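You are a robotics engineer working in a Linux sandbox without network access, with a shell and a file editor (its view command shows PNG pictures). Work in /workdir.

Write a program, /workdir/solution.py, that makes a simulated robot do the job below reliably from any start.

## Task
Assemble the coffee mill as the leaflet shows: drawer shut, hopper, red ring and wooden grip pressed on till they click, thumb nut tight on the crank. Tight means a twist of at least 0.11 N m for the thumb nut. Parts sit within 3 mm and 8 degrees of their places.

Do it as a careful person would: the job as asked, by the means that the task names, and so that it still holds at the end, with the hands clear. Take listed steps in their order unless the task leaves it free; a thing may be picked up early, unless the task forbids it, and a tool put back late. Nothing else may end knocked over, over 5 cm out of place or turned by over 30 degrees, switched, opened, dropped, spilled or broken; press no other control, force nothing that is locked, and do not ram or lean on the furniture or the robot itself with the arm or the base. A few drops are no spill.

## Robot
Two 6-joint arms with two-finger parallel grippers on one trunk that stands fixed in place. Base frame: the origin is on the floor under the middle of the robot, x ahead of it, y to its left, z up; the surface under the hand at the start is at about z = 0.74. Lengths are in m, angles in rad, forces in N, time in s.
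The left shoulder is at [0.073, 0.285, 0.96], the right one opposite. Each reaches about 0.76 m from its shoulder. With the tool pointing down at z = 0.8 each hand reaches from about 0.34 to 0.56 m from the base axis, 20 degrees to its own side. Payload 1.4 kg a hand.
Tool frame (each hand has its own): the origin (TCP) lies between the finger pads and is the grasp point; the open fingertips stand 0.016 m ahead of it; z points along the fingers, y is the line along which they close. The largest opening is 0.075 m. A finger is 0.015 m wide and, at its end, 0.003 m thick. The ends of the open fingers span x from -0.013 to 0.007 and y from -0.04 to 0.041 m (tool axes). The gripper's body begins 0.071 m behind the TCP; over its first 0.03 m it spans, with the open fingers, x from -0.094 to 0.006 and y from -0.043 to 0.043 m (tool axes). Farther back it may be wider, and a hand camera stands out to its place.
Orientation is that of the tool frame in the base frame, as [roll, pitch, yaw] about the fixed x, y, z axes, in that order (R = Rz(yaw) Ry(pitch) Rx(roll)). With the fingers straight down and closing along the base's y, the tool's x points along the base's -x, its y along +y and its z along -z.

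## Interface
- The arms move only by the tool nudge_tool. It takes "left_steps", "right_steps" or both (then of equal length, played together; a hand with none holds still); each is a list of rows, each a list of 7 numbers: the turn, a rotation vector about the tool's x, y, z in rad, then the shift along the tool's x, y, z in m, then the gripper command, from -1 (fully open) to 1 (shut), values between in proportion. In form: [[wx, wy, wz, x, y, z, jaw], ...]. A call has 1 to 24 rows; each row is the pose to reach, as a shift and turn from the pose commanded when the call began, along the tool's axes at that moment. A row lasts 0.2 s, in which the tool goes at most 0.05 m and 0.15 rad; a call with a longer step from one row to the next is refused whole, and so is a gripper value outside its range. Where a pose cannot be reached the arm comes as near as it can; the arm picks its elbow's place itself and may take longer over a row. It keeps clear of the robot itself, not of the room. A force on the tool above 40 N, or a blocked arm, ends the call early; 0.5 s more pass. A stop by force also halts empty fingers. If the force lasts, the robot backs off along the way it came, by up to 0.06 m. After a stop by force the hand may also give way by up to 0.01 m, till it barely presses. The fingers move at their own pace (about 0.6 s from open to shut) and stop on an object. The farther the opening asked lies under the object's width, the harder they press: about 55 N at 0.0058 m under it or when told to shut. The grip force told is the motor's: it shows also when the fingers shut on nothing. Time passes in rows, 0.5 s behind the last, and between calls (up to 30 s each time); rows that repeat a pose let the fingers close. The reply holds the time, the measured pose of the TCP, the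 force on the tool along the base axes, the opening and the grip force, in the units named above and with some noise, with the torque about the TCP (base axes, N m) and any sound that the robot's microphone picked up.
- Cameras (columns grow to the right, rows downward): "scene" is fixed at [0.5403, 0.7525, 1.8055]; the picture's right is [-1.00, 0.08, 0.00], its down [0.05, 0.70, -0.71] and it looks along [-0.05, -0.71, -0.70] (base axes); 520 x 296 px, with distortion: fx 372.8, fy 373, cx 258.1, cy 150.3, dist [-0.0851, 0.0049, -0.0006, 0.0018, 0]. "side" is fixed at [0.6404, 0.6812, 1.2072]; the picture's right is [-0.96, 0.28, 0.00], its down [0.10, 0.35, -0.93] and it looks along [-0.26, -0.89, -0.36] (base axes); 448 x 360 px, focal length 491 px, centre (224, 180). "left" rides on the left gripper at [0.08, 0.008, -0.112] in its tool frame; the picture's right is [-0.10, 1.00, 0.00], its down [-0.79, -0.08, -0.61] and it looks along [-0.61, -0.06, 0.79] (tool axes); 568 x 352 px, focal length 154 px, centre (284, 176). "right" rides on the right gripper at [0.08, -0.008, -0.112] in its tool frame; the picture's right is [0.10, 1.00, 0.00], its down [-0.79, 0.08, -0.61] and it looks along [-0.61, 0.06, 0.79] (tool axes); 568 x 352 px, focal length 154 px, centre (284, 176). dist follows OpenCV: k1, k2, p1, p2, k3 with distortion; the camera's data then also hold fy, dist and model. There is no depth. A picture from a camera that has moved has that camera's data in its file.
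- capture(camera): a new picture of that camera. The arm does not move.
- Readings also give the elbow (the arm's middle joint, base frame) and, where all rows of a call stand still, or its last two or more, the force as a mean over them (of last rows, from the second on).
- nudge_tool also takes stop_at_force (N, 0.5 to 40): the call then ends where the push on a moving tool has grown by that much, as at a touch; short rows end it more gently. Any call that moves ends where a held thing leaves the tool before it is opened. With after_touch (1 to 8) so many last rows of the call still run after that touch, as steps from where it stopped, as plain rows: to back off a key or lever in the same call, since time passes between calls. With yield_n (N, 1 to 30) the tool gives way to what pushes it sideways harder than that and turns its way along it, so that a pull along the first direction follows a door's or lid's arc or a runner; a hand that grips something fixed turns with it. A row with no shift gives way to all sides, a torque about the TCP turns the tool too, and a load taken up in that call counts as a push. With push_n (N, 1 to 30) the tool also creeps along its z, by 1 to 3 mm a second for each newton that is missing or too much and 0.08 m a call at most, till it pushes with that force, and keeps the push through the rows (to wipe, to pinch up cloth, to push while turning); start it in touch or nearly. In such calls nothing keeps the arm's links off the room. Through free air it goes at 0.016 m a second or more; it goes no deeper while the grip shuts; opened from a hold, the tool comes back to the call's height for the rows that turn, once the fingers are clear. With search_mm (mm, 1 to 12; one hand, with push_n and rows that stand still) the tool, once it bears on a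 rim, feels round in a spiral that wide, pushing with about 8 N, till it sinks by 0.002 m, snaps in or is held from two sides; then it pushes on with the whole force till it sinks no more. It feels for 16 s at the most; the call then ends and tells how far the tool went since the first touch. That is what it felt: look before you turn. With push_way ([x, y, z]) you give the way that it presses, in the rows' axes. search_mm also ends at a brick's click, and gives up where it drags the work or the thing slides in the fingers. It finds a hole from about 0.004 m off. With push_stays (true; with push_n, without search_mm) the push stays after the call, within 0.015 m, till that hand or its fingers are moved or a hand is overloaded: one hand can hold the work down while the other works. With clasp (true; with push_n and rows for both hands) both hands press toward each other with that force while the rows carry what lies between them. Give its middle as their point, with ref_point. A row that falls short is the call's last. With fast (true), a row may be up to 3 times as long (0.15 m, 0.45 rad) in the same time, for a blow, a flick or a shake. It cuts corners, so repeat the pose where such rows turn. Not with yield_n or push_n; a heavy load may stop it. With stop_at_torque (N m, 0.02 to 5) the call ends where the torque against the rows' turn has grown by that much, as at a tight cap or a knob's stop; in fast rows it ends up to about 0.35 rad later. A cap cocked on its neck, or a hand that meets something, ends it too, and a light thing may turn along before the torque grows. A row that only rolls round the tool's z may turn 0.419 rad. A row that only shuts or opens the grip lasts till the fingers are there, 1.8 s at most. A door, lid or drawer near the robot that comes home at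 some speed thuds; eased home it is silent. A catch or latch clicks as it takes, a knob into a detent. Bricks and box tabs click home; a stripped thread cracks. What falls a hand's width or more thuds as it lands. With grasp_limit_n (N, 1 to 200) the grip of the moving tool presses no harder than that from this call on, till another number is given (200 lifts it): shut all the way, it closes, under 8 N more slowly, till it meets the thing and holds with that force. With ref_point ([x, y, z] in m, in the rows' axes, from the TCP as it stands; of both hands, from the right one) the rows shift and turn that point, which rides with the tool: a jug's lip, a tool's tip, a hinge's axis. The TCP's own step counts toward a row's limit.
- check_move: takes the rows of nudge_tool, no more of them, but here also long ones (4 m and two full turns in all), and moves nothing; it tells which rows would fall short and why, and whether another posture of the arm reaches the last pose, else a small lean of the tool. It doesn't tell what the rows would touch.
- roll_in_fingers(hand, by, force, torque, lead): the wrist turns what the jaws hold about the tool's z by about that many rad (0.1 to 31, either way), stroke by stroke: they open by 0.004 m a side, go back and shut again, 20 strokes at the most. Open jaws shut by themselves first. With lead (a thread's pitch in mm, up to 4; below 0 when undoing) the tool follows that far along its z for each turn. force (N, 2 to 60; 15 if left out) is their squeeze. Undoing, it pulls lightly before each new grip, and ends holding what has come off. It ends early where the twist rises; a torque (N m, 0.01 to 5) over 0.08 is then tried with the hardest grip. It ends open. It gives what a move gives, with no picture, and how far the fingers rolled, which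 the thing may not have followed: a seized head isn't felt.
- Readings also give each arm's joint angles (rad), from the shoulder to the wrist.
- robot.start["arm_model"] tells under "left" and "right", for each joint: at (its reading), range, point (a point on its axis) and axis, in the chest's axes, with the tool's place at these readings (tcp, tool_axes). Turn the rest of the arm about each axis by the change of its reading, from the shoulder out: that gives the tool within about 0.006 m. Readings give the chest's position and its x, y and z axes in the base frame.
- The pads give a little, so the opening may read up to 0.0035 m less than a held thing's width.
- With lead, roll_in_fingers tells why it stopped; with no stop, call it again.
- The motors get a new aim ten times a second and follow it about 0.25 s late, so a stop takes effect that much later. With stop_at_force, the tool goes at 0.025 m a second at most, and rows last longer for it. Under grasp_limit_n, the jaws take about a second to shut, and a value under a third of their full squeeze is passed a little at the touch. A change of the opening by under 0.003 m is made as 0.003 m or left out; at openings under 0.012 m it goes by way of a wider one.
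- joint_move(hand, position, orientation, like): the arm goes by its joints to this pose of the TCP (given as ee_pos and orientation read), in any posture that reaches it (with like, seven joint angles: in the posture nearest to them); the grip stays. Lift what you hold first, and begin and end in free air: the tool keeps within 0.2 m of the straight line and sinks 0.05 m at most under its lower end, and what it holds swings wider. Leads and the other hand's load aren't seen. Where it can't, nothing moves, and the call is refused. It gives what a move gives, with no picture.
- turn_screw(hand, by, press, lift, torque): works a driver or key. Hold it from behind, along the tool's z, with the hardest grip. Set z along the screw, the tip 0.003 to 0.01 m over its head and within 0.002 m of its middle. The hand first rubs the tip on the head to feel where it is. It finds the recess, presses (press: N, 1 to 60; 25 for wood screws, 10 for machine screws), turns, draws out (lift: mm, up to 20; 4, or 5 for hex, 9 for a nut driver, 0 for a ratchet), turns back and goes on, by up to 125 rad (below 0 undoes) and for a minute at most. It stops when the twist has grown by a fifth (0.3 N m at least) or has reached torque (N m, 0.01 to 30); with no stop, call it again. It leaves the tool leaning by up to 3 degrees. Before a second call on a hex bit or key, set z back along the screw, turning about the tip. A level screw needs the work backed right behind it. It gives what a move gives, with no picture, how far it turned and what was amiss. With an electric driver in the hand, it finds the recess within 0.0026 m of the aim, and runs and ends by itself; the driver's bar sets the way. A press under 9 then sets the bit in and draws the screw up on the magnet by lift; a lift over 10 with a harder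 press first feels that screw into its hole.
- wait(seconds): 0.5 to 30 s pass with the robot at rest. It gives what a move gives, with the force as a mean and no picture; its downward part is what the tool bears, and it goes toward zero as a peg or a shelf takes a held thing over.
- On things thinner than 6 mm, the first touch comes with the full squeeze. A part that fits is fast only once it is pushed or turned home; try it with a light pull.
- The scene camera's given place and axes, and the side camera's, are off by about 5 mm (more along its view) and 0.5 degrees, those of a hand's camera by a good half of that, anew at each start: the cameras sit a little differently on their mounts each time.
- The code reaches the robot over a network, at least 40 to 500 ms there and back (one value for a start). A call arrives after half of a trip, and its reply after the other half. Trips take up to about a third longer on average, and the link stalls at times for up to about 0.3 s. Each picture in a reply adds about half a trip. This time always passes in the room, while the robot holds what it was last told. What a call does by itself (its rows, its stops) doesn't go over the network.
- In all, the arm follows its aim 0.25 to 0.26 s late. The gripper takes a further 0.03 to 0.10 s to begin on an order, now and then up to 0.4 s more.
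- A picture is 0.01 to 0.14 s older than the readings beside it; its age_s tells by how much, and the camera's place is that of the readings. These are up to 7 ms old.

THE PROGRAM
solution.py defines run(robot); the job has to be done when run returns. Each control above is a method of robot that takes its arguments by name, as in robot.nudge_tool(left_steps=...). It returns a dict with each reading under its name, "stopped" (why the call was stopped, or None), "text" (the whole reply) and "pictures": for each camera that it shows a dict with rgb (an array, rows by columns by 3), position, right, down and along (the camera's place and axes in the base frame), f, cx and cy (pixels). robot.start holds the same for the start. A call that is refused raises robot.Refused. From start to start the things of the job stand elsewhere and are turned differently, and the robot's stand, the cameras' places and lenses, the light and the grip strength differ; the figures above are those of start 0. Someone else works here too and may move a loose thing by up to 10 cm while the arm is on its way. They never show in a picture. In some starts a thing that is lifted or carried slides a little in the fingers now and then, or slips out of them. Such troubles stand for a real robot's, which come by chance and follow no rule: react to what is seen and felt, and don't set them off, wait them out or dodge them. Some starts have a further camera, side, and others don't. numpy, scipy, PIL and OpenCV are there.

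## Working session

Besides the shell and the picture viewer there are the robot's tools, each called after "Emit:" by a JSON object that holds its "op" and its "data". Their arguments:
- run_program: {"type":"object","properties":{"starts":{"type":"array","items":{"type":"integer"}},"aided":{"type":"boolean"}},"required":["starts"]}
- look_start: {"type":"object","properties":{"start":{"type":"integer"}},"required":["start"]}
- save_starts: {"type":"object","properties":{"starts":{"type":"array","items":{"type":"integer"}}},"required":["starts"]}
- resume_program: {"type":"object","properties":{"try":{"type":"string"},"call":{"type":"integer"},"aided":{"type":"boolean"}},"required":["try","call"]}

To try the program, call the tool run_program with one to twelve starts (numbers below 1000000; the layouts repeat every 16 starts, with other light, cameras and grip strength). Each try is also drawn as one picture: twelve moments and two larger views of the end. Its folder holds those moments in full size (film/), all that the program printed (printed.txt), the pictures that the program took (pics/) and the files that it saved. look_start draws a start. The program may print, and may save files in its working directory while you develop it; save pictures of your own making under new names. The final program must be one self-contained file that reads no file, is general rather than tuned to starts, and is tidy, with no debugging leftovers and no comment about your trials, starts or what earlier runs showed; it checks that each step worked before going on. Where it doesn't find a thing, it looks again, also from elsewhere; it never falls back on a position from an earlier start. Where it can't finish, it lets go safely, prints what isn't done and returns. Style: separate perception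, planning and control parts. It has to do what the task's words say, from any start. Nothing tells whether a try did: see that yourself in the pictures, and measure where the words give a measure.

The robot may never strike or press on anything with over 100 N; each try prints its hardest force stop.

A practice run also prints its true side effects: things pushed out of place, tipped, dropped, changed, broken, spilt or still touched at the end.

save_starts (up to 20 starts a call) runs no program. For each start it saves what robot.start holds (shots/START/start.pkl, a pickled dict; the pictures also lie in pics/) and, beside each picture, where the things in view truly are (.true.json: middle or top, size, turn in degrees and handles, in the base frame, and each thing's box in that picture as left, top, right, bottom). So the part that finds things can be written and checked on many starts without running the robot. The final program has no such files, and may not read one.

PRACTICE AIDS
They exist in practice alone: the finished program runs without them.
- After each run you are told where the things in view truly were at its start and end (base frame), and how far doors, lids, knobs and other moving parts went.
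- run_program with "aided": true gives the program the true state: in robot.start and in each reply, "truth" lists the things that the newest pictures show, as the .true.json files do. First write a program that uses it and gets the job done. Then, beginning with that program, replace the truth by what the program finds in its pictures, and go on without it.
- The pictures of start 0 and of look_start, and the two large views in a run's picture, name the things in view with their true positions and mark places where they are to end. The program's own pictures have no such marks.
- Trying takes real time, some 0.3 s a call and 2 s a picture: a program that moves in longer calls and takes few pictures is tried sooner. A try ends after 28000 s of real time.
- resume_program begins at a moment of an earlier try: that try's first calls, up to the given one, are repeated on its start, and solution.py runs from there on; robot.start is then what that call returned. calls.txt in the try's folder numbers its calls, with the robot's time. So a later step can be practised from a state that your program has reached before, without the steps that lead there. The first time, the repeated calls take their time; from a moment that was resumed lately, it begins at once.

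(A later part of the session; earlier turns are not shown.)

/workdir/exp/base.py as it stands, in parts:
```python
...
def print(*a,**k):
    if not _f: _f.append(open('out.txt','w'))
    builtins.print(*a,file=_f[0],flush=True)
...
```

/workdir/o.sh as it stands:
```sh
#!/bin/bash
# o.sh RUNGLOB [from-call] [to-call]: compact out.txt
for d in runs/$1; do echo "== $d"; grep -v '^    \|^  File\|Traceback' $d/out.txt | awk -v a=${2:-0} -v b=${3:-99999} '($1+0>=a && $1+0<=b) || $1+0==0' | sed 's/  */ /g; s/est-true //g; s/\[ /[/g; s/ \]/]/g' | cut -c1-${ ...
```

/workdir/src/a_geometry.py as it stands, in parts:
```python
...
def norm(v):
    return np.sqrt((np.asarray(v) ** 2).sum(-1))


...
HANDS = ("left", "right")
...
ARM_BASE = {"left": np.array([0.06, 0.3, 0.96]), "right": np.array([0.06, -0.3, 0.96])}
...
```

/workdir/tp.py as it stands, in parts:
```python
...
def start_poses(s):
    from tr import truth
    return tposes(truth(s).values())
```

```bash
cd /workdir && cat exp/m3.py exp/m4.py exp/s1.py t7.py dry.py mkres.py lg2.py tp.py tr.py
```

```text
def glide(arm,Ts,force=np.zeros(3),**opt):
    q=arm.joints_for(Ts); back=np.vstack([arm.q,q]); lead=np.zeros(6); leads=[]
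    for dq in np.diff(back,axis=0):
        lead=np.clip(lead+4*dq,-.8*FRICTION_LAG,.8*FRICTION_LAG); leads.append(lead)
    arm.play(arm.aims_for(q)+leads+arm.strain(q,force),**opt)
def feel(h):
    r=[l for l in Spy.log if l['call']!='capture'][-1]['reply']
    return 'F %s Mz %.2f'%(np.array(r[h+'_wrist_force']),r[h+'_wrist_torque'][2])
def tru(): 
    n,c=Spy.truth['nut'],Spy.truth['crank']; b=Spy.truth['box']
    return 'nut z %.0f/%.0f/%.0f yaw %s tilt %s crank yaw %s tilt %s foot %.0f box %s %s'%(n['foot_top_z'][0]*1e3-740,n['centre'][2]*1e3-740,n['foot_top_z'][1]*1e3-740,n['yaw'],n['tilt'],c['yaw'],c['tilt'],c['foot_top_z'][0]*1e3-740,b['centre'][:2],b['yaw'])
def screw(s):
    w=s.world; name='nut'; h='right'; o=OTHER[h]; arm=s.arms[h]; other=s.arms[o]
    over=lambda z: pose(None,[*apply(w.pose('shaft'),[0,0,.12])[:2],TABLE_Z+z*MM])
    heads=bearing(h,over(0)[:3,3])+np.linspace(105,-105,13)*DEG
    goals=over(175)@pose(rot_z(ALL_ROUND*DEG))
    plan=s.bring(name,lambda:goals,20*MM,s.done)
    phi,tilt=grid(np.arange(30,91,15)*DEG*-SIDE[o],np.array([66,70,74,78])*DEG)
    R=tool_axes(phi+np.pi-SIDE[o]*20*DEG,tilt)@rot_z(SIDE[o]*np.pi/2)
    tools=pose(R,over(160)[:3,3]+.07*rot_z(phi)[...,0])@shift([0,0,.004])
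    q=w.joints_for(o,tools); cl=s.planner.clearance(o,q,.004,other_arm=False); say(np.c_[phi/DEG,tilt/DEG,joint_room(q)*10,cl*1e3])
    k=np.argmax(np.minimum(joint_room(q),.15)*100+np.minimum(cl,.01)*1e3+tilt); B=tools[k]; say('blocker',k)
    other.open_to(.004); s.travel(o,other.joints_for(raised(B,.035))); other.settle(raised(B,.035),2*MM,1); s.look(o); other.slide(B); other.settle(B,.8*MM,4)
    def nut_at(z,head):
        T=s.tool_for(name,h,over(z)); return over(0)@pose(rot_z(wrap(head+np.pi-yaw_of(T))))@inv(over(0))@over(z)
    s.travel(h,arm.joints_for(s.tool_for(name,h,nut_at(200,heads[0]))),name)
    s.align(name,h,lambda:nut_at(186,heads[0]),.7*MM)
    glide(arm,np.array([s.tool_for(name,h,nut_at(z,heads[0])) for z in np.linspace(186,172,10)])); say('lower',s.rel(name,over(0))[:3],feel(h),tru())
    tangent=np.cross(unit((B[:3,3]-over(0)[:3,3])*[1,1,0]),UP)
    give=lambda:(other.tool[:3,3]-B[:3,3])@tangent*1e3
    def wrench(a):
        r=[l for l in Spy.log if l['call']!='capture'][-1]['reply']; return -np.r_[r[a.hand+'_wrist_force'],r[a.hand+'_wrist_torque']]
    def report(tag): say(tag,'Mz %.2f j6 %.3f'%(-wrench(arm)[5],10*(arm.aim-arm.q)[5]),wrench(arm)[:3],'blk %.1f'%give(),'N %.1f'%(wrench(other)[:3]@tangent),'w %.1f'%(arm.opening*1e3),tru())
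    def swing(Ts,jaw,force=0,**opt):
        q=arm.joints_for(Ts); lead=np.zeros(6); leads=[]
        for dq in np.diff(np.vstack([arm.q,q]),axis=0):
            lead=np.clip(lead+4*dq,-.8*FRICTION_LAG,.8*FRICTION_LAG); leads.append(lead)
        aims=np.vstack([arm.aim,within_limits(arm.aims_for(q)+leads+arm.strain(q,-force*UP),.06)])
        steps=inv(forward(h,arm.aim))@forward(h,aims); arm.jaw=jaw
        rows=np.c_[rot_log(steps[:,:3,:3]),steps[:,:3,3],np.full(len(aims),jaw)]; rows[0,:6]=0
        r=arm.take(s.robot.nudge_tool(**{h+'_steps':rows.tolist()},fast=True,**opt)); arm.aim=aims[-1]
        if r['stopped'] or 'out of reach' in r['text']: raise Setback('stop')
        return r['time']
    ring=lambda z,hs: pose(tool_axes(hs,0*hs),over(z+16+3)[:3,3])
    z=175; arm.load=0; w.put(name,w.pose(name),spread(.3,.6,.3,1),w.things['box']); seated=0
    for n in range(20):
        t=swing(ring(z-.3,heads[1:]),1,1.5*(n==0),grasp_limit_n=8); report('turn %d t %.0f'%(n,t)); say('   err',difference(arm.tool,ring(z-.3,heads[-1]))*1e3)
        z=max(z-.5,168.5); g=give(); seated+=wrench(arm)[5]<-.12 or g>2.5
        swing(ring(z,heads[::-1][1:]),1-2*.034/.075); say('back',difference(arm.tool,ring(z,heads[0]))*1e3,'blk %.1f'%give()); arm.settle(ring(z,heads[0]),2.5*MM,2)
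        if n%4==3 or seated: w.loosen(name,spread(0,1,0,0)); w.loosen('crank',spread(5,2,2,10)); s.look(h,o); say('nut at',s.rel(name,over(0))[:3])
        if seated: break
    arm.jaw=1; arm.play([arm.aim]*2,grasp_limit_n=200)
    for k in range(1,40):
        glide(arm,ring(z,heads[0]-np.array([k-.5,k])*2*DEG)); report('tight %d'%k)
        if wrench(arm)[5]<-.25 or give()>14: break
    s.look(h,o)
    for j in range(1,6):
        glide(arm,ring(z,heads[0]-np.array([k-j+.5,k-j])*2*DEG)); report('ease %d'%j)
        if wrench(arm)[5]>-.02: break
    arm.open_to(.04); report('open'); arm.slide(raised(arm.tool,.03)); other.slide(raised(other.tool,.04)); s.look(h,o); say('end',s.rel(name,over(0))[:3],tru())
    w.put('crank',over(158.5)@pose(rot_z(Spy.truth['crank']['yaw']*DEG))@shift([-CRANK_HUB*MM,0,0]),spread(1,1,1,1),w.things['box']); s.look(h,o); say(versus(w,'crank'))
    s.done.append('nut'); s.seat('grip'); say(tru())
    for hand in HANDS: s.park(hand)
def run(robot):
    spy=Spy(robot); now=spy.start; spy.start=FIRST
    try:
        job=Job(spy); restore(job.world,job.arms,now); job.done=['box','drawer','burr','shaft','hopper','ring','crank']
        screw(job)
    except BaseException: say(traceback.format_exc())
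    spy.dump()

def tru():
    t=Spy.truth; b=t['box']
    return 'c %.0f s-c %.0f n-s %.0f r-s %.0f tilt %s box %s %s %s'%(t['crank']['yaw'],wrap(t['shaft']['yaw']-t['crank']['yaw'],90),wrap(t['nut']['yaw']-t['shaft']['yaw'],360),wrap(t['ring']['yaw']-t['shaft']['yaw'],360),t['crank']['tilt'],b['centre'][:2],b['yaw'],b['tilt'])
def screw(s):
    w=s.world; name='nut'; h='right'; o=OTHER[h]; arm=s.arms[h]; other=s.arms[o]
    axis=apply(w.pose('shaft'),[0,0,.12])[:2]
    ring=lambda z,hs: pose(tool_axes(hs,0*hs),[*axis,TABLE_Z+(z+19)*MM])
    h0=bearing(h,axis)+100*DEG
    tangent=np.cross(unit(np.r_[other.tool[:2,3]-axis,0]),UP); B=shift(-.0025*tangent)@other.tool
    give=lambda:(other.tool[:3,3]-B[:3,3])@tangent*1e3
    say('mm/N',tangent@(jacobian(o,other.q)@other.strain(other.q,tangent))[:3]*1e3)
    def report(tag):
        rs=[Spy.log[-1]['reply']]+[arm.take(s.robot.wait(seconds=.5)) for _ in range(2)]
        mz=[r[h+'_wrist_torque'][2] for r in rs]; f=-np.mean([r[o+'_wrist_force'] for r in rs],0)@tangent
        say(tag,'Mz',mz,'blk %.1f N %.1f'%(give(),f),tru()); return np.mean(mz),f
    def turn(z,a,b): glide(arm,ring(z,np.linspace(a,b,int(abs(b-a)/.1)+2)[1:]))
    def regrip(z,a,b):
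        arm.open_to(.04); turn(z,a,b); arm.settle(ring(z,b),1.2*MM,3); arm.open_to(0)
    arm.jaw=1; arm.play([arm.aim]*2,grasp_limit_n=200); a=h0
    for k in range(10):
        turn(170,a,a-20*DEG); a-=20*DEG
        if report('tight %d'%k)[1]>2.7: break
    turn(170,a,a+6*DEG); a+=6*DEG; report('ease')
    other.slide(raised(B,.045)); regrip(170,a,h0-80*DEG); a=h0-80*DEG
    turn(170,a,a-60*DEG); a-=60*DEG; other.slide(B); other.settle(B,1*MM,3); report('behind')
    for k in range(8):
        turn(170,a,a+5*DEG); a+=5*DEG; report('undo %d'%k)
    arm.open_to(.045); arm.settle(ring(170,a),1.5*MM,2); arm.slide(ring(148,a)); arm.settle(ring(148,a),1*MM,3); s.look(h,o); arm.open_to(0); say('ring width',arm.opening)
    for k in range(5):
        turn(148,a,a+5*DEG); a+=5*DEG
        if report('ring %d'%k)[1]<-4: break
    arm.open_to(.045); arm.slide(ring(170,a)); other.slide(raised(B,.045)); regrip(170,a,h0-70*DEG); a=h0-70*DEG; turn(170,a,h0); a=h0
    other.slide(B); other.settle(B,1*MM,3)
    for n in range(3):
        for k in range(6):
            turn(170,a,a-33*DEG); a-=33*DEG
            if report('more %d'%k)[1]>5 or 'crack' in arm.heard: return
        regrip(170,a,h0); a=h0

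def run(robot):
    spy=Spy(robot)
    try:
        s=Job(spy); cap=lambda *cs:[spy.capture(camera=c) for c in cs]
        for h in HANDS: s.park(h)
        cap('scene','left','right')
        for h in HANDS:
            for k,q in enumerate([(-.35,.1,1.5,1.0,1.8,-.4),(.2,.25,1.35,.9,1.2,.5),(.6,-.1,1.8,.85,1.57,0),(.85,.15,1.55,1.3,1.57,-.3)]):
                s.travel(h,np.array(q)); cap(h,*['scene']*(k%3==0))
            s.park(h)
    except BaseException: say(traceback.format_exc())
    spy.dump()
import sys,time
from lg2 import *
def survey(d,log=print):
    w=World(d['start']); F=Finder(w); truth={}
    rec=[(d['start'],View(c,p)) for c,p in d['start']['pictures'].items()]; last=d['start']
    for i,l in enumerate(d['log'][:27]):
        truth.update(tposes(l['reply'].get('truth') or []))
        if l['call']=='capture': rec.append((last,view(d,i)))
        else: last=l['reply']
    first=len(d['start']['pictures']); rec=rec[first:]+rec[:first]
    rec.sort(key=lambda r:r[1].camera!='scene')
    views=[v for _,v in rec]; prior=w.cov.copy()
    w.things['shaft'].parent=w.things['stand']; w.things['shaft'].value=shift([0,0,.005])
    per={'stand':90,'hopper':180,'burr':180,'ring':1,'nut':1,'grip':1}
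    def err(n,T): return '%.0f/%.0f'%(norm(T[:2,3]-truth[n][:2,3])*1e3,wrap(yaw_of(T)-yaw_of(truth[n]),per.get(n,360)*DEG)/DEG)
    out=[]
    def seek(n,vs,tag=''):
        fs=F.search(n,vs,F.spots(vs)); out.append(f"{n}{tag} "+','.join('%.2f'%f.score for f in fs[:2])+(' '+err(n,fs[0].pose) if fs else ''))
        if fs and fs[0].score>.5:
            w.put(n,fs[0].pose,spread(6,.1,.02,8))
            if n=='stand': w.put('shaft',raised(fs[0].pose,.005),spread(.5,.3,.7,3),w.things['stand'])
            return True
    t0=time.time()
    for p in range(2):
        for k,(r,v) in enumerate(rec):
            w.take_readings(r); m=w.follow([v])
            if p==0 and [n for n in ('box','hopper','drawer') if n not in w.known and seek(n,[v],'@%d'%k)]: w.follow([v])
    t1=time.time()
    ls=F.find_leaflet(views); F.map_table(views); t2=time.time()
    for n in ('stand','ring','nut','grip','crank','burr'): seek(n,views)
    t3=time.time()
    f=F.weigh('box',views,w.pose('box')@pose(rot_z(np.arange(4)*np.pi/2))); out.append('box '+err('box',f.pose))
    bad=[]
    for k,(r,v) in enumerate(rec):
        w.take_readings(r); m=w.follow([v]); bad+=['%s@%d %.1f'%(n,k,x) for n,x in m.items() if x<.5]
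    log(' | '.join(out)); log('     leaflet %.0f'%ls,'t %.0f %.0f %.0f'%(t1-t0,t2-t1,t3-t2),' '.join(err(n,w.pose(n)) for n in SHAPES if n in w.known and n!='shaft'),bad)
    return w,views
if __name__=='__main__':
    tops=[]
    for s in sys.argv[1:]:
        print(s,end=' '); w,views=survey(load(f'019_start{s}'))
        im=np.dstack([w.table*150]*3).astype(np.uint8)
        for b in w.thing_bodies():
            cv2.polylines(im,[cv2.convexHull(((apply(b.pose,b.shape.corners)-TABLE_GRID[0,0])[:,1::-1]/CELL).astype(np.int32))],True,(0,0,255))
        cv2.imwrite(f'v/table{s}.png',im)
import sys,pickle,numpy as np
import solution as S
from tp import start_poses
class Fake:
    Refused=RuntimeError
    def __init__(s,n):
        s.start=pickle.load(open(f'shots/{n}/start.pkl','rb')); s.state={k:v for k,v in s.start.items() if k!='pictures'}; s.state.update(text='',stopped=None)
        s.cmd={h:S.read_pose(s.start,h) for h in S.HANDS}
    def nudge_tool(s,**k):
        for h in S.HANDS:
            if h+'_steps' in k:
                r=k[h+'_steps'][-1]; T=s.cmd[h]=s.cmd[h]@S.pose(S.rot_exp(r[:3]),r[3:6])
                s.state.update({h+'_ee_pos':T[:3,3],h+'_orientation':S.Rotation.from_matrix(T[:3,:3]).as_euler('xyz'),h+'_grip_width':.0375*(1-r[6])})
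        return dict(s.state)
    def wait(s,**k): return dict(s.state)
    capture=roll_in_fingers=wait
n=int(sys.argv[1])
def look(s,*a,**k):
    if not s.world.known:
        for nm,T in start_poses(n).items():
            if nm in S.SHAPES: s.world.put(nm,T,S.spread(1,1,1,1))
S.Job.look=look; S.STIFFNESS*=1e4; S.FRICTION_LAG*=1e-3
S.Spy.truth={}
S.true_pose=lambda n:S.Spy.world.pose(n)
import collections; S.Spy.truth=collections.defaultdict(lambda:dict(yaw=0)); S.versus=lambda *a:''
S.run(Fake(n))
import sys,pickle,base64,zlib
from lg2 import *
run,call=sys.argv[1],int(sys.argv[2]); d=load(run)
i=max(k for k in caps(d) if k<=call)
s=dict(d['log'][i]['world']); cmd={h:read_pose(d['start'],h) for h in HANDS}; jaw={h:-1. for h in HANDS}
if len(sys.argv)>3:
    g={'pickle':pickle}; exec(open(sys.argv[3]).read(),g); cmd={h:forward(h,g['SAVED']['aim'][h]) for h in HANDS}
for l in d['log'][:call]:
    for h in HANDS:
        if h+'_steps' in l['args']:
            r=l['args'][h+'_steps'][-1]; cmd[h]=cmd[h]@pose(rot_exp(r[:3]),r[3:6]); jaw[h]=r[6]
            if l['reply']['stopped']: cmd[h]=read_pose(l['reply'],h)
s.update(aim={h:inverse(h,cmd[h]) for h in HANDS},jaw=jaw)
open('exp/res.py','w').write(f'''
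import base64,zlib
SAVED=pickle.loads(zlib.decompress(base64.b64decode({base64.b64encode(zlib.compress(pickle.dumps(s)))!r})))
def restore(w,arms,start):
    s=SAVED
    for f,(p,v) in zip(w.frames,s['frames']): f.parent=None if p is None else w.frames[p]; f.value=v
    n=len(s['cov']); w.cov[:n,:n]=s['cov']; w.known=set(s['known']); w.take_readings(start)
    for h in HANDS: arms[h].aim=s['aim'][h]; arms[h].jaw=s['jaw'][h]
FIRST=pickle.loads({pickle.dumps({**{k:v for k,v in d['start'].items() if k not in('pictures','truth')},'pictures':{c:{k:v for k,v in p.items() if k!='rgb'} for c,p in d['start']['pictures'].items()}})!r})
''')
print('snapshot',i,{h:difference(cmd[h],read_pose([l for l in d['log'][:call] if l['call']!='capture'][-1]['reply'],h))*1e3 for h in HANDS})
import pickle,cv2,numpy as np
from tp import *
from mont import mont
np.set_printoptions(precision=2,suppress=True,linewidth=200)
def load(run):
    import glob
    d=pickle.load(open(glob.glob(f'runs/{run}/log.pkl')[0],'rb')); return d
def picture(d,i):
    (c,p),=d['log'][i]['reply']['pictures'].items()
    return c,{**p,'rgb':cv2.imdecode(p['rgb'],1)}
def view(d,i): return View(*picture(d,i))
def caps(d): return [i for i,l in enumerate(d['log']) if l['call']=='capture']
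def world_at(d,i):
    w=World(d['start']); s=d['log'][i]['world']
    for f,(p,v) in zip(w.frames,s['frames']): f.parent=None if p is None else w.frames[p]; f.value=v
    n=len(s['cov']); w.cov[:n,:n]=s['cov']; w.known=set(s['known']); w.opening=dict(s['opening'])
    for h in HANDS: w.links[h].q=s['q'][h]
    return w
def crop(v,w,centre,half=45,scale=4,draw=False,gamma=.6):
    v.pose=w.cameras[v.camera].pose
    c=v.project(np.array([centre]))[0]
    up=v.project(np.array([centre])+[0,0,.01])[0]-c; a=np.degrees(np.arctan2(up[0],-up[1]))
    M=cv2.getRotationMatrix2D(tuple(map(float,c)),float(a),scale); M[:,2]+=half*scale-c
    im=cv2.warpAffine((255*(v.image[...,::-1]/255)**gamma).astype(np.uint8),M,(int(2*half*scale),)*2,flags=cv2.INTER_CUBIC)
    if draw:
        bodies=w.thing_bodies()+w.robot_bodies(v.camera)
        line=outline(v,bodies,[k for k,b in enumerate(bodies) if b.frame])
        if len(line.pixels):
          off,cl=find_edges(v,line,np.full(len(line.pixels),2.5)); f=lambda p:tuple((M[:,:2]@p+M[:,2]).round().astype(int))
          for p,n,o,c in zip(line.pixels,line.normals,off,cl):
            if draw>1 and c>.15: cv2.line(im,f(p),f(p+n*o*3),(0,0,255))
            cv2.circle(im,f(p),1 if scale>3 else 0,(0,255,0) if c>.15 else (255,0,0),-1)
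    return im
import numpy as np
from lib import *
NAMES={'mill box':'box','grounds drawer':'drawer','ring burr':'burr','burr shaft':'shaft','shaft block':'stand','crank':'crank','bean hopper':'hopper','grind ring':'ring','thumb nut':'nut','wooden grip':'grip','leaflet':'leaflet'}
def tposes(things):
    d={}
    for t in things:
        d[NAMES[t['name']]]=pose(rot_z(t['yaw']*DEG),[t['centre'][0],t['centre'][1],t['foot_top_z'][0]])
    if 'shaft' in d and 'stand' not in d and d['shaft'][2,3]<.75:
        d['stand']=d['shaft'].copy(); d['stand'][2,3]=.74
    return d
def start_poses(s):
    from tr import truth
    return tposes(truth(s).values())
import json,glob,pickle,sys
def truth(s):
    d={}
    for f in glob.glob(f'shots/{s}/pics/*.true.json'):
        for t in json.load(open(f))['things']:
            d[t['name']]=t
    return d
if __name__=='__main__':
  for s in range(16):
    d=truth(s)
    st=pickle.load(open(f'shots/{s}/start.pkl','rb'))
    print(s, st['left_ee_pos'], st['right_ee_pos'], st['chest position'], list(st['pictures']))
    for n,t in sorted(d.items()):
        print('   ',n,t['centre'],t['size'],t['yaw'],t['tilt'],t['foot_top_z'],{k:v for k,v in t.items() if k not in('name','centre','size','yaw','tilt','foot_top_z','box')})
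```

```bash
cd /workdir && cat mont.py && python3 - <<'E'
import cv2,numpy as np
ims=[cv2.imread(f'v/table{s}.png') for s in range(16,28)]
rows=[np.hstack([np.pad(i,((2,2),(2,2),(0,0)),constant_values=60) for i in ims[k:k+4]]) for k in (0,4,8)]
cv2.imwrite('v/tables.png',np.vstack(rows))
E
```

```text
import sys,cv2,numpy as np,glob
def mont(ims,out,cols,scale=1,crop=None,labels=None,gamma=1.0):
    o=[]
    for k,i in enumerate(ims):
        if isinstance(i,str): i=cv2.imread(i)
        if crop: i=i[crop[1]:crop[3],crop[0]:crop[2]]
        if gamma!=1: i=(255*(i/255.)**gamma).astype(np.uint8)
        i=cv2.resize(i,None,fx=scale,fy=scale,interpolation=cv2.INTER_CUBIC)
        if labels: cv2.putText(i,str(labels[k]),(3,14),0,0.45,(255,0,255),1)
        o.append(i)
    H=max(i.shape[0] for i in o);W=max(i.shape[1] for i in o)
    o=[cv2.copyMakeBorder(i,0,H-i.shape[0],0,W-i.shape[1],0) for i in o]
    while len(o)%cols: o.append(o[0]*0)
    cv2.imwrite(out,np.vstack([np.hstack(o[i:i+cols]) for i in range(0,len(o),cols)]))
```

View /workdir/v/tables.png

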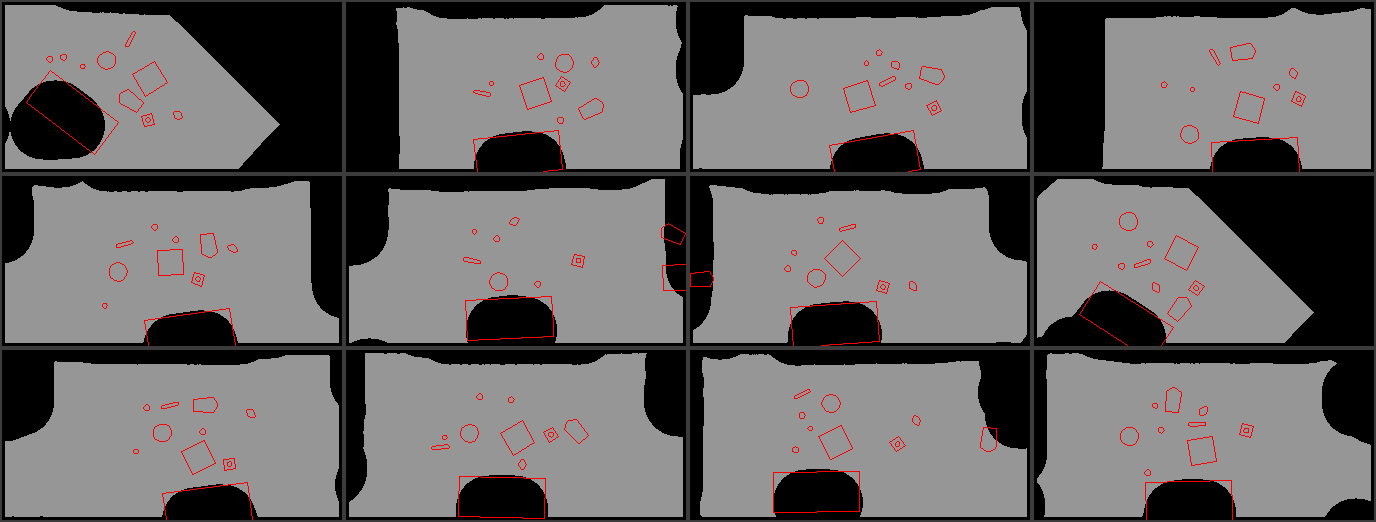

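View /workdir/start0/pics/000_side.png

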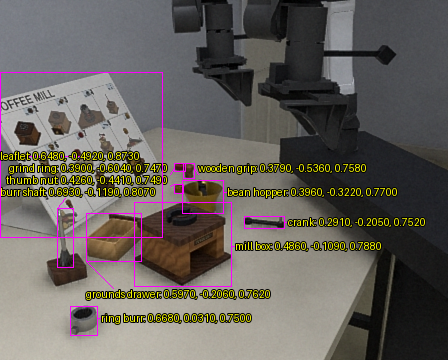

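```bash
cd /workdir && python3 - <<'E'
from tp import *
D={}
for s in range(16):
    for n,T in start_poses(s).items():
        D.setdefault(n,[]).append(min(norm(T[:2,3]-ARM_BASE[h][:2]) for h in HANDS))
for n,d in D.items(): print(n.ljust(8),len(d),np.sort((np.array(d)*1000).astype(int))[[0,-5,-4,-3,-2,-1]] if len(d)>5 else d)
E
W=170 ./o.sh '014_start10' 0 330 | grep -v "width\|lift err" | head -120
```

```text
box      16 [466 569 582 599 608 621]
drawer   16 [282 545 549 568 632 730]
burr     16 [341 593 607 664 666 690]
shaft    16 [448 610 626 658 661 699]
crank    16 [249 469 487 493 502 530]
hopper   16 [289 543 554 605 633 738]
ring     16 [282 470 613 627 632 659]
nut      16 [330 503 538 563 572 685]
grip     16 [299 506 506 513 538 673]
leaflet  1 [np.float64(0.6185531505052739)]
stand    16 [448 610 626 658 661 699]
== runs/014_start10
 12 look left burr 0.6
 30 box [0.5 -0.9 1.7] yaw 0 tilt 0/0 foot 37 droop [-0.5 5. -4.1 4.3 -0.4 -1.4] in hand [1. 0.1 -0.1 1.2 1.5 1.4]
 32 box [-1. -0.4 -0.6] yaw 0 tilt 1/1 foot 39
 35 down box [-0.1 -1.1 -0.2] yaw 0 tilt 0/1 foot 0
 39 box [-0.9 -0.8 -0.1] yaw 1 tilt 0/0 foot 0
 56 drawer [2. -0.5 2.] yaw 0 tilt 1/0 foot 40 droop [-0.7 0.7 0.1 0.3 -1. -0.6] in hand [-2.5 -0.1 -0.3 1.1 13.5 2.]
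 61 aligned 1 [-0.9 0.5 -0.9 0.2 2.7 -0.5] drawer [-1.6 1.5 0.9] yaw -0 tilt 0/1 foot 14
 65 aligned 1 [-0.6 -0.1 -0.3 1.8 2.9 0.5] drawer [-1.9 1.1 0.5] yaw -0 tilt 0/1 foot 13
 67 work 0 left 93.3 [-0.6 -0. 1.5 -10.2 -6.3 13.3] drawer [-2.7 -0.8 -0.] yaw -1 tilt 2/2 foot 10
 68 work 1 left 94.1 [0.1 -0. 1.8 0.3 -11.1 0.3] drawer [-2.3 0.1 0.6] yaw -0 tilt 1/1 foot 10
 69 work 2 left 90.5 [0.1 -0. 1.6 16.3 -0.5 -6.4] drawer [-1. 1. 0.5] yaw 0 tilt 0/0 foot 10
 70 work 0 left 80.0 [-0.4 -0. 0.9 -6.6 0.8 -0.6] drawer [-1.5 0.6 1.1] yaw -0 tilt 0/0 foot 10
 71 work 0 left 68.8 [-0.4 -0. 0.9 -0.4 1.7 -1.3] drawer [-1.3 0.9 0.7] yaw 0 tilt 0/0 foot 10
 72 work 0 left 57.2 [-0. -0. 0.6 -0.3 -4.1 -1.2] drawer [-1.4 0.7 0.5] yaw 0 tilt 0/0 foot 10
 73 work 0 left 45.8 [-0.3 -0. 0.7 0.9 1. -1.5] drawer [-1.1 0.7 0.4] yaw 0 tilt 0/0 foot 10
 75 [-0.3 -65.1 9.3]
 79 drawer [-0.7 -0.1 -2.7] yaw 3 tilt 0/6 foot 4
 83 push -95 [-0. -98. 40.1] [0.3 -32. 10.] box [-0.8 -1.5 0.1] yaw 0 tilt 0/0 foot 0
 84 push -85 [-0.3 -87.5 41.] [-0.4 -21.8 10.] box [-0.8 -1.5 0.1] yaw 0 tilt 0/0 foot 0
 85 push -80 [-0.3 -85.9 41.1] [0.1 -19.6 10.] box [-0.8 -1.5 0.1] yaw 0 tilt 0/0 foot 0
 86 push -70 [-0.1 -85. 41.3] [0.1 -19.6 10.] box [-0.8 -1.5 0.1] yaw 0 tilt 0/0 foot 0
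 87 push -55 [-0.4 -84.1 41.3] [0.1 -19.6 10.] box [-0.8 -1.5 0.1] yaw 0 tilt 0/0 foot 0
 91 look left right left 0.1
 91 drawer [-0.1 -0.1 -0.1] yaw 0 tilt 1/0 foot 10 [-0.4 -20.5 9.1]
104 burr [-1.7 1.2 2.] yaw 0 tilt 2/0 foot 36 droop [0.7 -2. -0.9 -1.2 0. -0.3] in hand [0.8 0.1 -0.7 5.8 -27.8 3.8]
107 watch dist 0.27 slope 29 angle 81
127 aligned 3 [0.2 -0.5 -0.4 -2.5 -1.5 -1.1] burr [-1.4 -0.6 0.2] yaw -1 tilt 0/1 foot 101
128 work 0 left 5.5 [0. -0.1 0. -6.3 -4.5 1.4] burr [-1.6 -0.1 -0.9] yaw -1 tilt 0/1 foot 90
129 work 0 left -0.2 [0.4 -0.8 -0. -2.9 -1.9 0.9] burr [-1.4 -0.9 -0.5] yaw -1 tilt 0/1 foot 84
131 look seated left right burr 0.5
135 look released left burr 0.5
135 burr [-1.2 -0.7 0.6] yaw -1 tilt 0/0 foot 84
136 SEATED burr [-0.6 0.4 84.1] {'name': 'ring burr', 'centre': [0.3, 0.003, 0.834], 'size': [0.052, 0.037, 0.02], 'yaw': -14.0, 'tilt': 0, 'foot_top_z': [0.824, 0.844]}
150 shaft [2.9 0.7 1.8] yaw -0 tilt 0/0 foot 46 droop [-1.1 -6.7 3.2 -1.4 -0.2 -0.7] in hand [-1.2 0. -1.5 -1.7 4. 4.]
152 watch dist 0.27 slope 29 angle 96
157 aligned 1 [-0.1 0.6 0.5 -1.3 -4.8 1.5] shaft [-1.8 -1.2 0.4] yaw -1 tilt 0/1 foot 112
174 aligned 3 [-0.2 -0.1 -0. 2.7 1.1 -4.] shaft [-1.4 -1.1 0.9] yaw -1 tilt 0/1 foot 89
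175 work 0 left 18.0 [1.3 0.9 0. 5.2 -5.8 -1.7] shaft [-1. -0.9 -0.1] yaw -1 tilt 0/1 foot 80
176 work 0 left 7.4 [0.6 0.6 0. 1.3 -1.2 0.9] shaft [-1. -0.5 0.4] yaw -1 tilt 0/1 foot 69
177 work 0 left -3.8 [0.4 0.4 -0. -0.7 -2.8 0.6] shaft [-0.9 -1.2 0.1] yaw -1 tilt 0/1 foot 58
178 work 0 left -4.3 [0.5 0.6 -0. 0.6 -1.5 1.3] shaft [-0.8 -0.4 -0.4] yaw -1 tilt 0/1 foot 58
179 work 1 left -4.0 [-0.1 0.9 -0. 4.2 -0.3 -2.4] shaft [-0.7 -0.8 -0.1] yaw -1 tilt 0/1 foot 58
180 work 2 left -4.0 [0.7 0.4 -0. 2.2 -1.7 -11.9] shaft [-1.3 -0.4 -0.] yaw -1 tilt 0/1 foot 58
181 work 3 left -3.9 [-0.2 1.1 -0. 2.2 -1.9 -6.9] shaft [-0.3 0.3 0.1] yaw -0 tilt 0/1 foot 58
183 look seated left right shaft 0.5
187 shaft [-0.7 -1.5 0.8] yaw -0 tilt 0/0 foot 58
188 SEATED shaft [0.3 1. 59.2] {'name': 'burr shaft', 'centre': [0.299, 0.004, 0.86], 'size': [0.025, 0.025, 0.124], 'yaw': -105.0, 'tilt': 0, 'foot_top_z': [0.798, 0.921
193 look right shaft 0.5
202 hopper [-0.4 -1.8 0.6] yaw -16 tilt 1/1 foot 38 droop [-1.1 -2.3 -1.8 0.2 -1.3 -0.9] in hand [-0.5 -0.3 -0.5 3.4 15.9 -15.4]
204 watch dist 0.27 slope 18 angle 91
209 aligned 1 [-1.1 1.1 -0.7 4. 9.6 6.6] hopper [-1.4 -0.1 0.6] yaw -15 tilt 1/0 foot 191
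229 aligned 3 [0.2 -0.5 -0.2 0.4 0.8 -3.2] hopper [-0.3 -0.7 0.1] yaw -10 tilt 0/1 foot 143
230 work 0 left 51.3 [0. -1.6 0. -6.1 3.2 2.9] hopper [-1.3 0.1 0.6] yaw -10 tilt 0/1 foot 135
231 work 0 left 41.6 [-1.5 -1.2 0. -4.7 1.7 -0.3] hopper [0.2 -0.6 -0.1] yaw -10 tilt 0/1 foot 126
232 work 0 left 32.0 [-0.1 -1.6 0. -8.3 4.9 1.3] hopper [-1.2 0.1 0.3] yaw -10 tilt 1/1 foot 116
233 work 0 left 21.0 [-0.4 -0.9 0. -3. 1.8 0.4] hopper [-0.9 -0.5 0.3] yaw -10 tilt 0/1 foot 105
234 work 0 left 10.4 [-0.6 -1.2 0. -2.3 2.2 0.3] hopper [-1.5 0.4 -0.3] yaw -10 tilt 0/1 foot 94
235 work 0 left 0.9 [-0.2 -0.6 0. -0.9 -1.5 0.2] hopper [-1. -0.1 0.3] yaw -11 tilt 0/1 foot 85
236 work 0 left -0.4 [-0.1 -0.9 -0. -2.6 0. 1.5] hopper [-1. 0.2 -1.1] yaw -11 tilt 0/1 foot 85
237 work 1 left 0.6 [0.8 -0.6 0. -4.6 -0.4 -2.1] hopper [-0.9 0.1 -0.1] yaw -10 tilt 0/0 foot 85
238 work 2 left 0.9 [0.5 0.2 0. 0.7 1.9 -3.2] hopper [-0.9 0.4 0.2] yaw -10 tilt 0/1 foot 85
239 work 3 left 0.9 [-0.5 -0.1 0. 0.5 2.1 -8.1] hopper [-0.8 -0.6 0.2] yaw -10 tilt 0/1 foot 85
240 press 4 [0.2 -0.2 0.4 -3. -1.9 -3.5] hopper [-1.1 -0.7 -0.3] yaw -10 tilt 0/1 foot 85 [-0.6, 0.8, 1.1]
241 press 8 [0.1 -0.3 -0.5 -3. -1.8 -1.5] hopper [-1.2 -0.8 -1.2] yaw -11 tilt 0/1 foot 85 [0.9, 0.6, 6.2]
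242 press 12 [-0.4 -0.9 -1.3 -5.2 -0.1 -2.] hopper [-0.7 -1.3 -2.] yaw -11 tilt 0/1 foot 85 [0.3, 0.7, 9.0]
243 press 16 [-0.9 -1.3 -2.1 -8.3 1.5 -1.6] hopper [-1.2 -1.7 -2.8] yaw -11 tilt 1/1 foot 84 [0.3, -1.0, 12.9]
244 >> heard: snap
244 press 20 [-1.2 -2.3 -3.7 -12.4 3.9 -3.4] hopper [-1.3 -2.5 -3.4] yaw -11 tilt 1/0 foot 84 [-0.8, -1.0, 14.1]
245 press 25 [-1.2 -3. -4.6 -14.3 3.6 -3.8] hopper [-1.4 -3.1 -4.3] yaw -11 tilt 1/0 foot 84 [0.4, 0.3, 21.1]
246 press 30 [-2.6 -5.6 -6.7 -22.8 9.5 -5.4] hopper [-2.6 -5.5 -6.4] yaw -11 tilt 1/0 foot 84 [-0.8, 0.2, 22.4]
253 hopper [-0.8 -0.7 0.5] yaw -1 tilt 0/0 foot 84
254 SEATED hopper [0.4 -0.1 84.3] {'name': 'bean hopper', 'centre': [0.299, 0.004, 0.855], 'size': [0.09, 0.089, 0.061], 'yaw': 176.0, 'tilt': 0, 'foot_top_z': [0.824, 0.
267 ring [-0.1 -0.9 0.] yaw -0 tilt 0/0 foot 40 droop [-1.4 -3.6 -1. 0.2 1. 0.8] in hand [0.3 0.2 0. -3.8 -2. 0.9]
270 watch dist 0.28 slope 17 angle 94
285 aligned 2 [-0.1 0.2 0.7 -1.6 3.7 7.4] ring [-0.6 -0.5 0.6] yaw -0 tilt 0/0 foot 188
286 work 0 left 34.3 [-0.5 0.9 0. 2.9 0.4 3.7] ring [-1.4 0.2 0.2] yaw -0 tilt 0/1 foot 176
287 work 0 left 23.7 [-0.4 0.2 0. 4.4 2.4 -3.1] ring [-0.7 -0.5 -0.4] yaw 0 tilt 0/1 foot 166
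288 work 0 left 13.2 [-0.2 0.1 0. 4.1 1. 1.3] ring [-0.6 -0.6 0.2] yaw 0 tilt 0/1 foot 155
289 work 0 left 4.6 [0. 0.5 0. 4.1 1.2 1.2] ring [-1.1 -0.4 -0.5] yaw 0 tilt 0/1 foot 147
290 work 0 left 3.9 [-1. 0.9 0. 14. 1. 3.2] ring [-1.8 0.4 -1.1] yaw 0 tilt 1/1 foot 146
291 work 1 left 4.9 [-0.6 -0.2 0. 2.8 1. -8.] ring [-1.1 -0.7 -0.2] yaw -0 tilt 0/1 foot 147
292 work 2 left 5.0 [-0.2 -0.3 0. -0.2 -1.8 -9.7] ring [-0.8 0.1 -0.1] yaw -0 tilt 0/1 foot 147
293 work 3 left 4.8 [-0.4 -0.4 0. 2.9 -1.8 -10.7] ring [-1. -0.9 -0.2] yaw -0 tilt 0/1 foot 147
294 press 4 [-0.5 -0.8 4.5 -0.7 -3.5 -3.2] ring [-0.9 -1.7 -0.6] yaw 0 tilt 0/1 foot 147 [-1.9, -1.7, 2.2]
295 press 8 [-1. -1.1 3.6 -3.9 -1.2 -2.2] ring [-1.4 -0.9 -1.5] yaw 0 tilt 0/1 foot 147 [-2.5, -1.1, 5.1]
296 press 12 [-0.7 -1.4 3. -5.6 0. -2.2] ring [-1.1 -1.2 -2.] yaw 0 tilt 0/1 foot 147 [0.0, 0.6, 9.0]
297 press 16 [-0.8 -1.4 2.6 -10.2 -1.5 -1.1] ring [-1.2 -1.2 -1.5] yaw 0 tilt 1/1 foot 146 [0.3, 0.1, 12.8]
298 >> heard: snap
298 press 20 [-0.8 -1.5 0.9 -10.1 -1.6 -3.1] ring [-1.2 -2.2 -3.2] yaw 0 tilt 1/1 foot 146 [1.1, 0.8, 18.7]
299 press 25 [-1.4 -2.3 -0.1 -15. 1.9 -1.2] ring [-1.7 -3.1 -4.1] yaw 0 tilt 1/1 foot 146 [-0.4, 0.9, 21.9]
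300 press 30 [-2.5 -4.7 -3.8 -27.3 10.5 0.7] ring [-2.9 -5.3 -7.9] yaw 0 tilt 2/1 foot 146 [-1.4, 0.7, 24.0]
307 ring [-0.8 0.2 -0.1] yaw 0 tilt 1/0 foot 146
308 look left box 0.6
308 SEATED ring [-0.5 0.2 145.8] {'name': 'grind ring', 'centre': [0.3, 0.003, 0.893], 'size': [0.028, 0.028, 0.014], 'yaw': -33.0, 'tilt': 0, 'foot_top_z': [0.886, 0.899
323 crank [-0.9 -0.4 0.5] yaw -0 tilt 0/0 foot 40 droop [0.2 0.6 -2.8 0. 1.2 1.2] in hand [0.3 -0.1 -0.4 3.8 10.6 1.1]
326 watch dist 0.28 slope 18 angle 106
<run_path>.Setback: the right arm stopped: out of reach
```

```bash
cd /workdir && W=150 ./o.sh '018_*' | cut -c1-110 | head -50; W=200 ./o.sh '017_*' | grep "turn\|tight\|ease" | awk 'NR>8' | cut -c1-130 | awk 'NR<5 || NR%4==0'; ls runs/018_*; ls runs/017_*
```

```text
== runs/018_start10
 0 mm/N 2.4341469516625662
 4 tight 0 Mz [0.17, 0.12, 0.14] blk 3.4 N -1.4 c 54 s-c -13 n-s -21 r-s 72 tilt 0 box [0.299, 0.004] 165.0 0
 7 tight 1 Mz [0.18, 0.18, 0.17] blk 4.0 N -1.6 c 53 s-c -13 n-s -40 r-s 72 tilt 1 box [0.299, 0.004] 165.0 0
 10 tight 2 Mz [0.14, 0.15, 0.15] blk 5.0 N -1.0 c 53 s-c -14 n-s -59 r-s 72 tilt 1 box [0.299, 0.004] 165.0 0
 13 tight 3 Mz [0.21, 0.16, 0.16] blk 5.3 N -1.8 c 52 s-c -13 n-s -78 r-s 72 tilt 0 box [0.299, 0.004] 165.0 0
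 16 tight 4 Mz [0.26, 0.19, 0.2] blk 5.5 N -1.8 c 52 s-c -13 n-s -98 r-s 72 tilt 0 box [0.299, 0.004] 165.0 0
 19 tight 5 Mz [0.12, 0.11, 0.17] blk 5.6 N -1.2 c 52 s-c -14 n-s -117 r-s 72 tilt 0 box [0.299, 0.004] 165.0 
 22 tight 6 Mz [0.18, 0.17, 0.09] blk 5.5 N -1.2 c 52 s-c -14 n-s -137 r-s 72 tilt 0 box [0.299, 0.004] 165.0 
 25 tight 7 Mz [0.17, 0.16, 0.13] blk 5.5 N -1.7 c 52 s-c -14 n-s -157 r-s 72 tilt 1 box [0.299, 0.004] 165.0 
 28 tight 8 Mz [0.21, 0.15, 0.14] blk 5.5 N -1.6 c 52 s-c -15 n-s -176 r-s 72 tilt 1 box [0.299, 0.004] 165.0 
 31 tight 9 Mz [0.21, 0.16, 0.17] blk 5.7 N -1.4 c 52 s-c -15 n-s 164 r-s 72 tilt 1 box [0.299, 0.004] 165.0 0
 34 ease Mz [-0.02, -0.02, 0.0] blk 3.4 N -0.3 c 56 s-c -15 n-s 164 r-s 72 tilt 0 box [0.299, 0.004] 165.0 0
 42 behind Mz [0.03, 0.02, 0.0] blk 0.1 N 0.2 c -3 s-c -15 n-s 164 r-s 72 tilt 0 box [0.299, 0.004] 165.0 0
 45 undo 0 Mz [-0.02, -0.04, -0.02] blk 0.0 N -0.1 c 1 s-c -15 n-s 164 r-s 72 tilt 1 box [0.299, 0.004] 165.0 
 48 undo 1 Mz [0.01, -0.05, -0.01] blk -0.1 N 0.1 c 6 s-c -15 n-s 164 r-s 72 tilt 1 box [0.299, 0.004] 165.0 0
 51 undo 2 Mz [-0.04, -0.04, -0.06] blk -0.1 N 0.2 c 11 s-c -15 n-s 164 r-s 72 tilt 0 box [0.299, 0.004] 165.0
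 54 undo 3 Mz [-0.05, -0.06, -0.04] blk -0.4 N 0.1 c 16 s-c -15 n-s 164 r-s 72 tilt 0 box [0.299, 0.004] 165.0
 57 undo 4 Mz [-0.01, -0.06, -0.04] blk -0.5 N 0.1 c 21 s-c -15 n-s 164 r-s 72 tilt 1 box [0.299, 0.004] 165.0
 60 undo 5 Mz [-0.13, -0.12, -0.08] blk -1.0 N 1.3 c 24 s-c -14 n-s 165 r-s 72 tilt 1 box [0.299, 0.004] 165.0
 63 undo 6 Mz [-0.13, -0.11, -0.07] blk -0.8 N 0.9 c 24 s-c -13 n-s 168 r-s 72 tilt 1 box [0.299, 0.004] 165.0
 66 undo 7 Mz [-0.19, -0.15, -0.12] blk -0.9 N 1.4 c 24 s-c -13 n-s 173 r-s 72 tilt 1 box [0.299, 0.004] 165.0
 72 look right left crank 0.4 stand 0.5
 73 ring width 0.0284
 76 ring 0 Mz [-0.39, -0.33, -0.32] blk -5.2 N 4.0 c 29 s-c -15 n-s 175 r-s 73 tilt 1 box [0.299, 0.003] 165.0
 79 ring 1 Mz [-0.53, -0.48, -0.55] blk -8.7 N 4.8 c 32 s-c -14 n-s 174 r-s 72 tilt 1 box [0.299, 0.003] 165.0
 82 ring 2 Mz [-0.69, -0.69, -0.66] blk -12.5 N 6.4 c 36 s-c -15 n-s 175 r-s 73 tilt 1 box [0.299, 0.003] 165.
 85 ring 3 Mz [-0.89, -0.82, -0.8] blk -17.2 N 9.1 c 40 s-c -14 n-s 174 r-s 73 tilt 1 box [0.299, 0.003] 165.0
 88 ring 4 Mz [-0.95, -0.95, -0.91] blk -21.4 N 10.9 c 43 s-c -14 n-s 175 r-s 74 tilt 1 box [0.299, 0.001] 167
103 more 0 Mz [0.01, 0.05, 0.05] blk -0.4 N -0.5 c 70 s-c -16 n-s 177 r-s 74 tilt 0 box [0.298, 0.001] 167.0 0
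106 more 1 Mz [0.18, 0.14, 0.16] blk 2.4 N -2.1 c 55 s-c -15 n-s 159 r-s 74 tilt 1 box [0.298, 0.001] 167.0 0
109 more 2 Mz [0.26, 0.25, 0.2] blk 6.2 N -2.8 c 52 s-c -16 n-s 137 r-s 73 tilt 1 box [0.298, 0.001] 167.0 0
112 more 3 Mz [0.45, 0.34, 0.24] blk 8.5 N -3.6 c 50 s-c -21 n-s 138 r-s 74 tilt 1 box [0.298, 0.001] 167.0 0
115 more 4 Mz [0.28, 0.3, 0.28] blk 9.7 N -3.0 c 49 s-c -25 n-s 138 r-s 74 tilt 1 box [0.298, 0.001] 166.0 0
118 more 5 Mz [0.45, 0.39, 0.37] blk 10.2 N -4.1 c 47 s-c -31 n-s 138 r-s 74 tilt 1 box [0.297, 0.001] 165.0 0
126 more 0 Mz [0.33, 0.3, 0.29] blk 9.6 N -3.4 c 47 s-c -38 n-s 137 r-s 73 tilt 2 box [0.294, 0.0] 163.0 1
129 more 1 Mz [0.42, 0.26, 0.29] blk 9.6 N -3.7 c 47 s-c -43 n-s 138 r-s 74 tilt 1 box [0.294, 0.0] 163.0 0
132 more 2 Mz [0.16, 0.14, 0.14] blk 7.3 N -2.2 c 49 s-c 34 n-s 140 r-s 74 tilt 1 box [0.294, 0.0] 163.0 0
135 more 3 Mz [0.24, 0.18, 0.15] blk 7.3 N -2.2 c 48 s-c 19 n-s 139 r-s 74 tilt 1 box [0.294, 0.0] 163.0 0
138 more 4 Mz [0.3, 0.18, 0.19] blk 7.6 N -2.3 c 48 s-c 12 n-s 138 r-s 74 tilt 1 box [0.293, -0.001] 163.0 0
139 >> stopped in row 3 (right hand): the held thing left the tool; the commanded pose is now the measured one
<run_path>.Setback: the right arm stopped: stopped in row 3 (right hand): the held thing left the tool; the co

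139 wall 457 cpu 3
 59 turn 8 t 873 Mz 0.05 j6 0.086 [-1.8 -1.8 -0.1] blk 0.5 N -0.8 w 22.1 nut z 171/180/190 yaw -143.0 tilt 0 crank yaw 57.0 tilt 3
 61 turn 9 t 880 Mz 0.09 j6 0.104 [-2.8 -3.1 -1.2] blk 0.4 N -0.4 w 22.4 nut z 170/180/189 yaw 8.0 tilt 0 crank yaw 57.0 tilt 1 fo
 63 turn 10 t 888 Mz 0.10 j6 0.198 [-0.8 -0. -0.4] blk 1.1 N -0.9 w 22.4 nut z 170/179/189 yaw -129.0 tilt 0 crank yaw 56.0 tilt 0
 65 turn 11 t 895 Mz 0.07 j6 0.129 [-3.4 -2.5 0.1] blk 1.9 N -0.2 w 22.4 nut z 170/179/189 yaw -132.0 tilt 0 crank yaw 55.0 tilt 0
 76 tight 3 Mz 0.08 j6 0.224 [1.3 1.6 -0.2] blk 3.3 N -1.1 w 21.8 nut z 170/179/189 yaw -141.0 tilt 0 crank yaw 54.0 tilt 0 foot 1
 80 tight 7 Mz 0.12 j6 0.174 [1.5 3.3 -0.7] blk 3.7 N -2.0 w 21.8 nut z 170/179/189 yaw -149.0 tilt 0 crank yaw 54.0 tilt 0 foot 1
 84 tight 11 Mz 0.16 j6 0.211 [1.8 1.8 -0.9] blk 4.0 N -0.9 w 21.8 nut z 170/179/189 yaw -157.0 tilt 0 crank yaw 53.0 tilt 0 foot 
 88 tight 15 Mz 0.21 j6 0.264 [-0.5 2.1 0.3] blk 4.3 N -1.8 w 21.8 nut z 170/179/189 yaw -164.0 tilt 0 crank yaw 53.0 tilt 0 foot 
 92 tight 19 Mz 0.17 j6 0.228 [0.3 1.7 -0.6] blk 4.7 N -0.9 w 21.8 nut z 170/179/189 yaw -173.0 tilt 0 crank yaw 53.0 tilt 0 foot 
 96 tight 23 Mz 0.17 j6 0.206 [1.7 1.3 0.4] blk 4.8 N -0.7 w 21.8 nut z 170/179/189 yaw 179.0 tilt 0 crank yaw 53.0 tilt 0 foot 16
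100 tight 27 Mz 0.12 j6 0.222 [1.5 2.5 -0.3] blk 4.8 N -1.0 w 21.8 nut z 170/179/189 yaw 171.0 tilt 0 crank yaw 53.0 tilt 0 foot 1
104 tight 31 Mz 0.18 j6 0.227 [-0.7 0.3 1.] blk 5.0 N -0.7 w 21.8 nut z 170/179/189 yaw 164.0 tilt 0 crank yaw 52.0 tilt 0 foot 16
108 tight 35 Mz 0.17 j6 0.266 [1. -0.6 -1.6] blk 4.9 N -2.3 w 21.8 nut z 170/179/189 yaw 156.0 tilt 0 crank yaw 52.0 tilt 0 foot 1
112 tight 39 Mz 0.25 j6 0.252 [0.8 1.6 0.1] blk 5.0 N -2.0 w 21.8 nut z 170/179/189 yaw 148.0 tilt 0 crank yaw 52.0 tilt 0 foot 16
calls.txt
film
film.png
log.pkl
out.txt
pics
printed.txt
solution.py
calls.txt
film
film.png
log.pkl
out.txt
pics
printed.txt
solution.py
```

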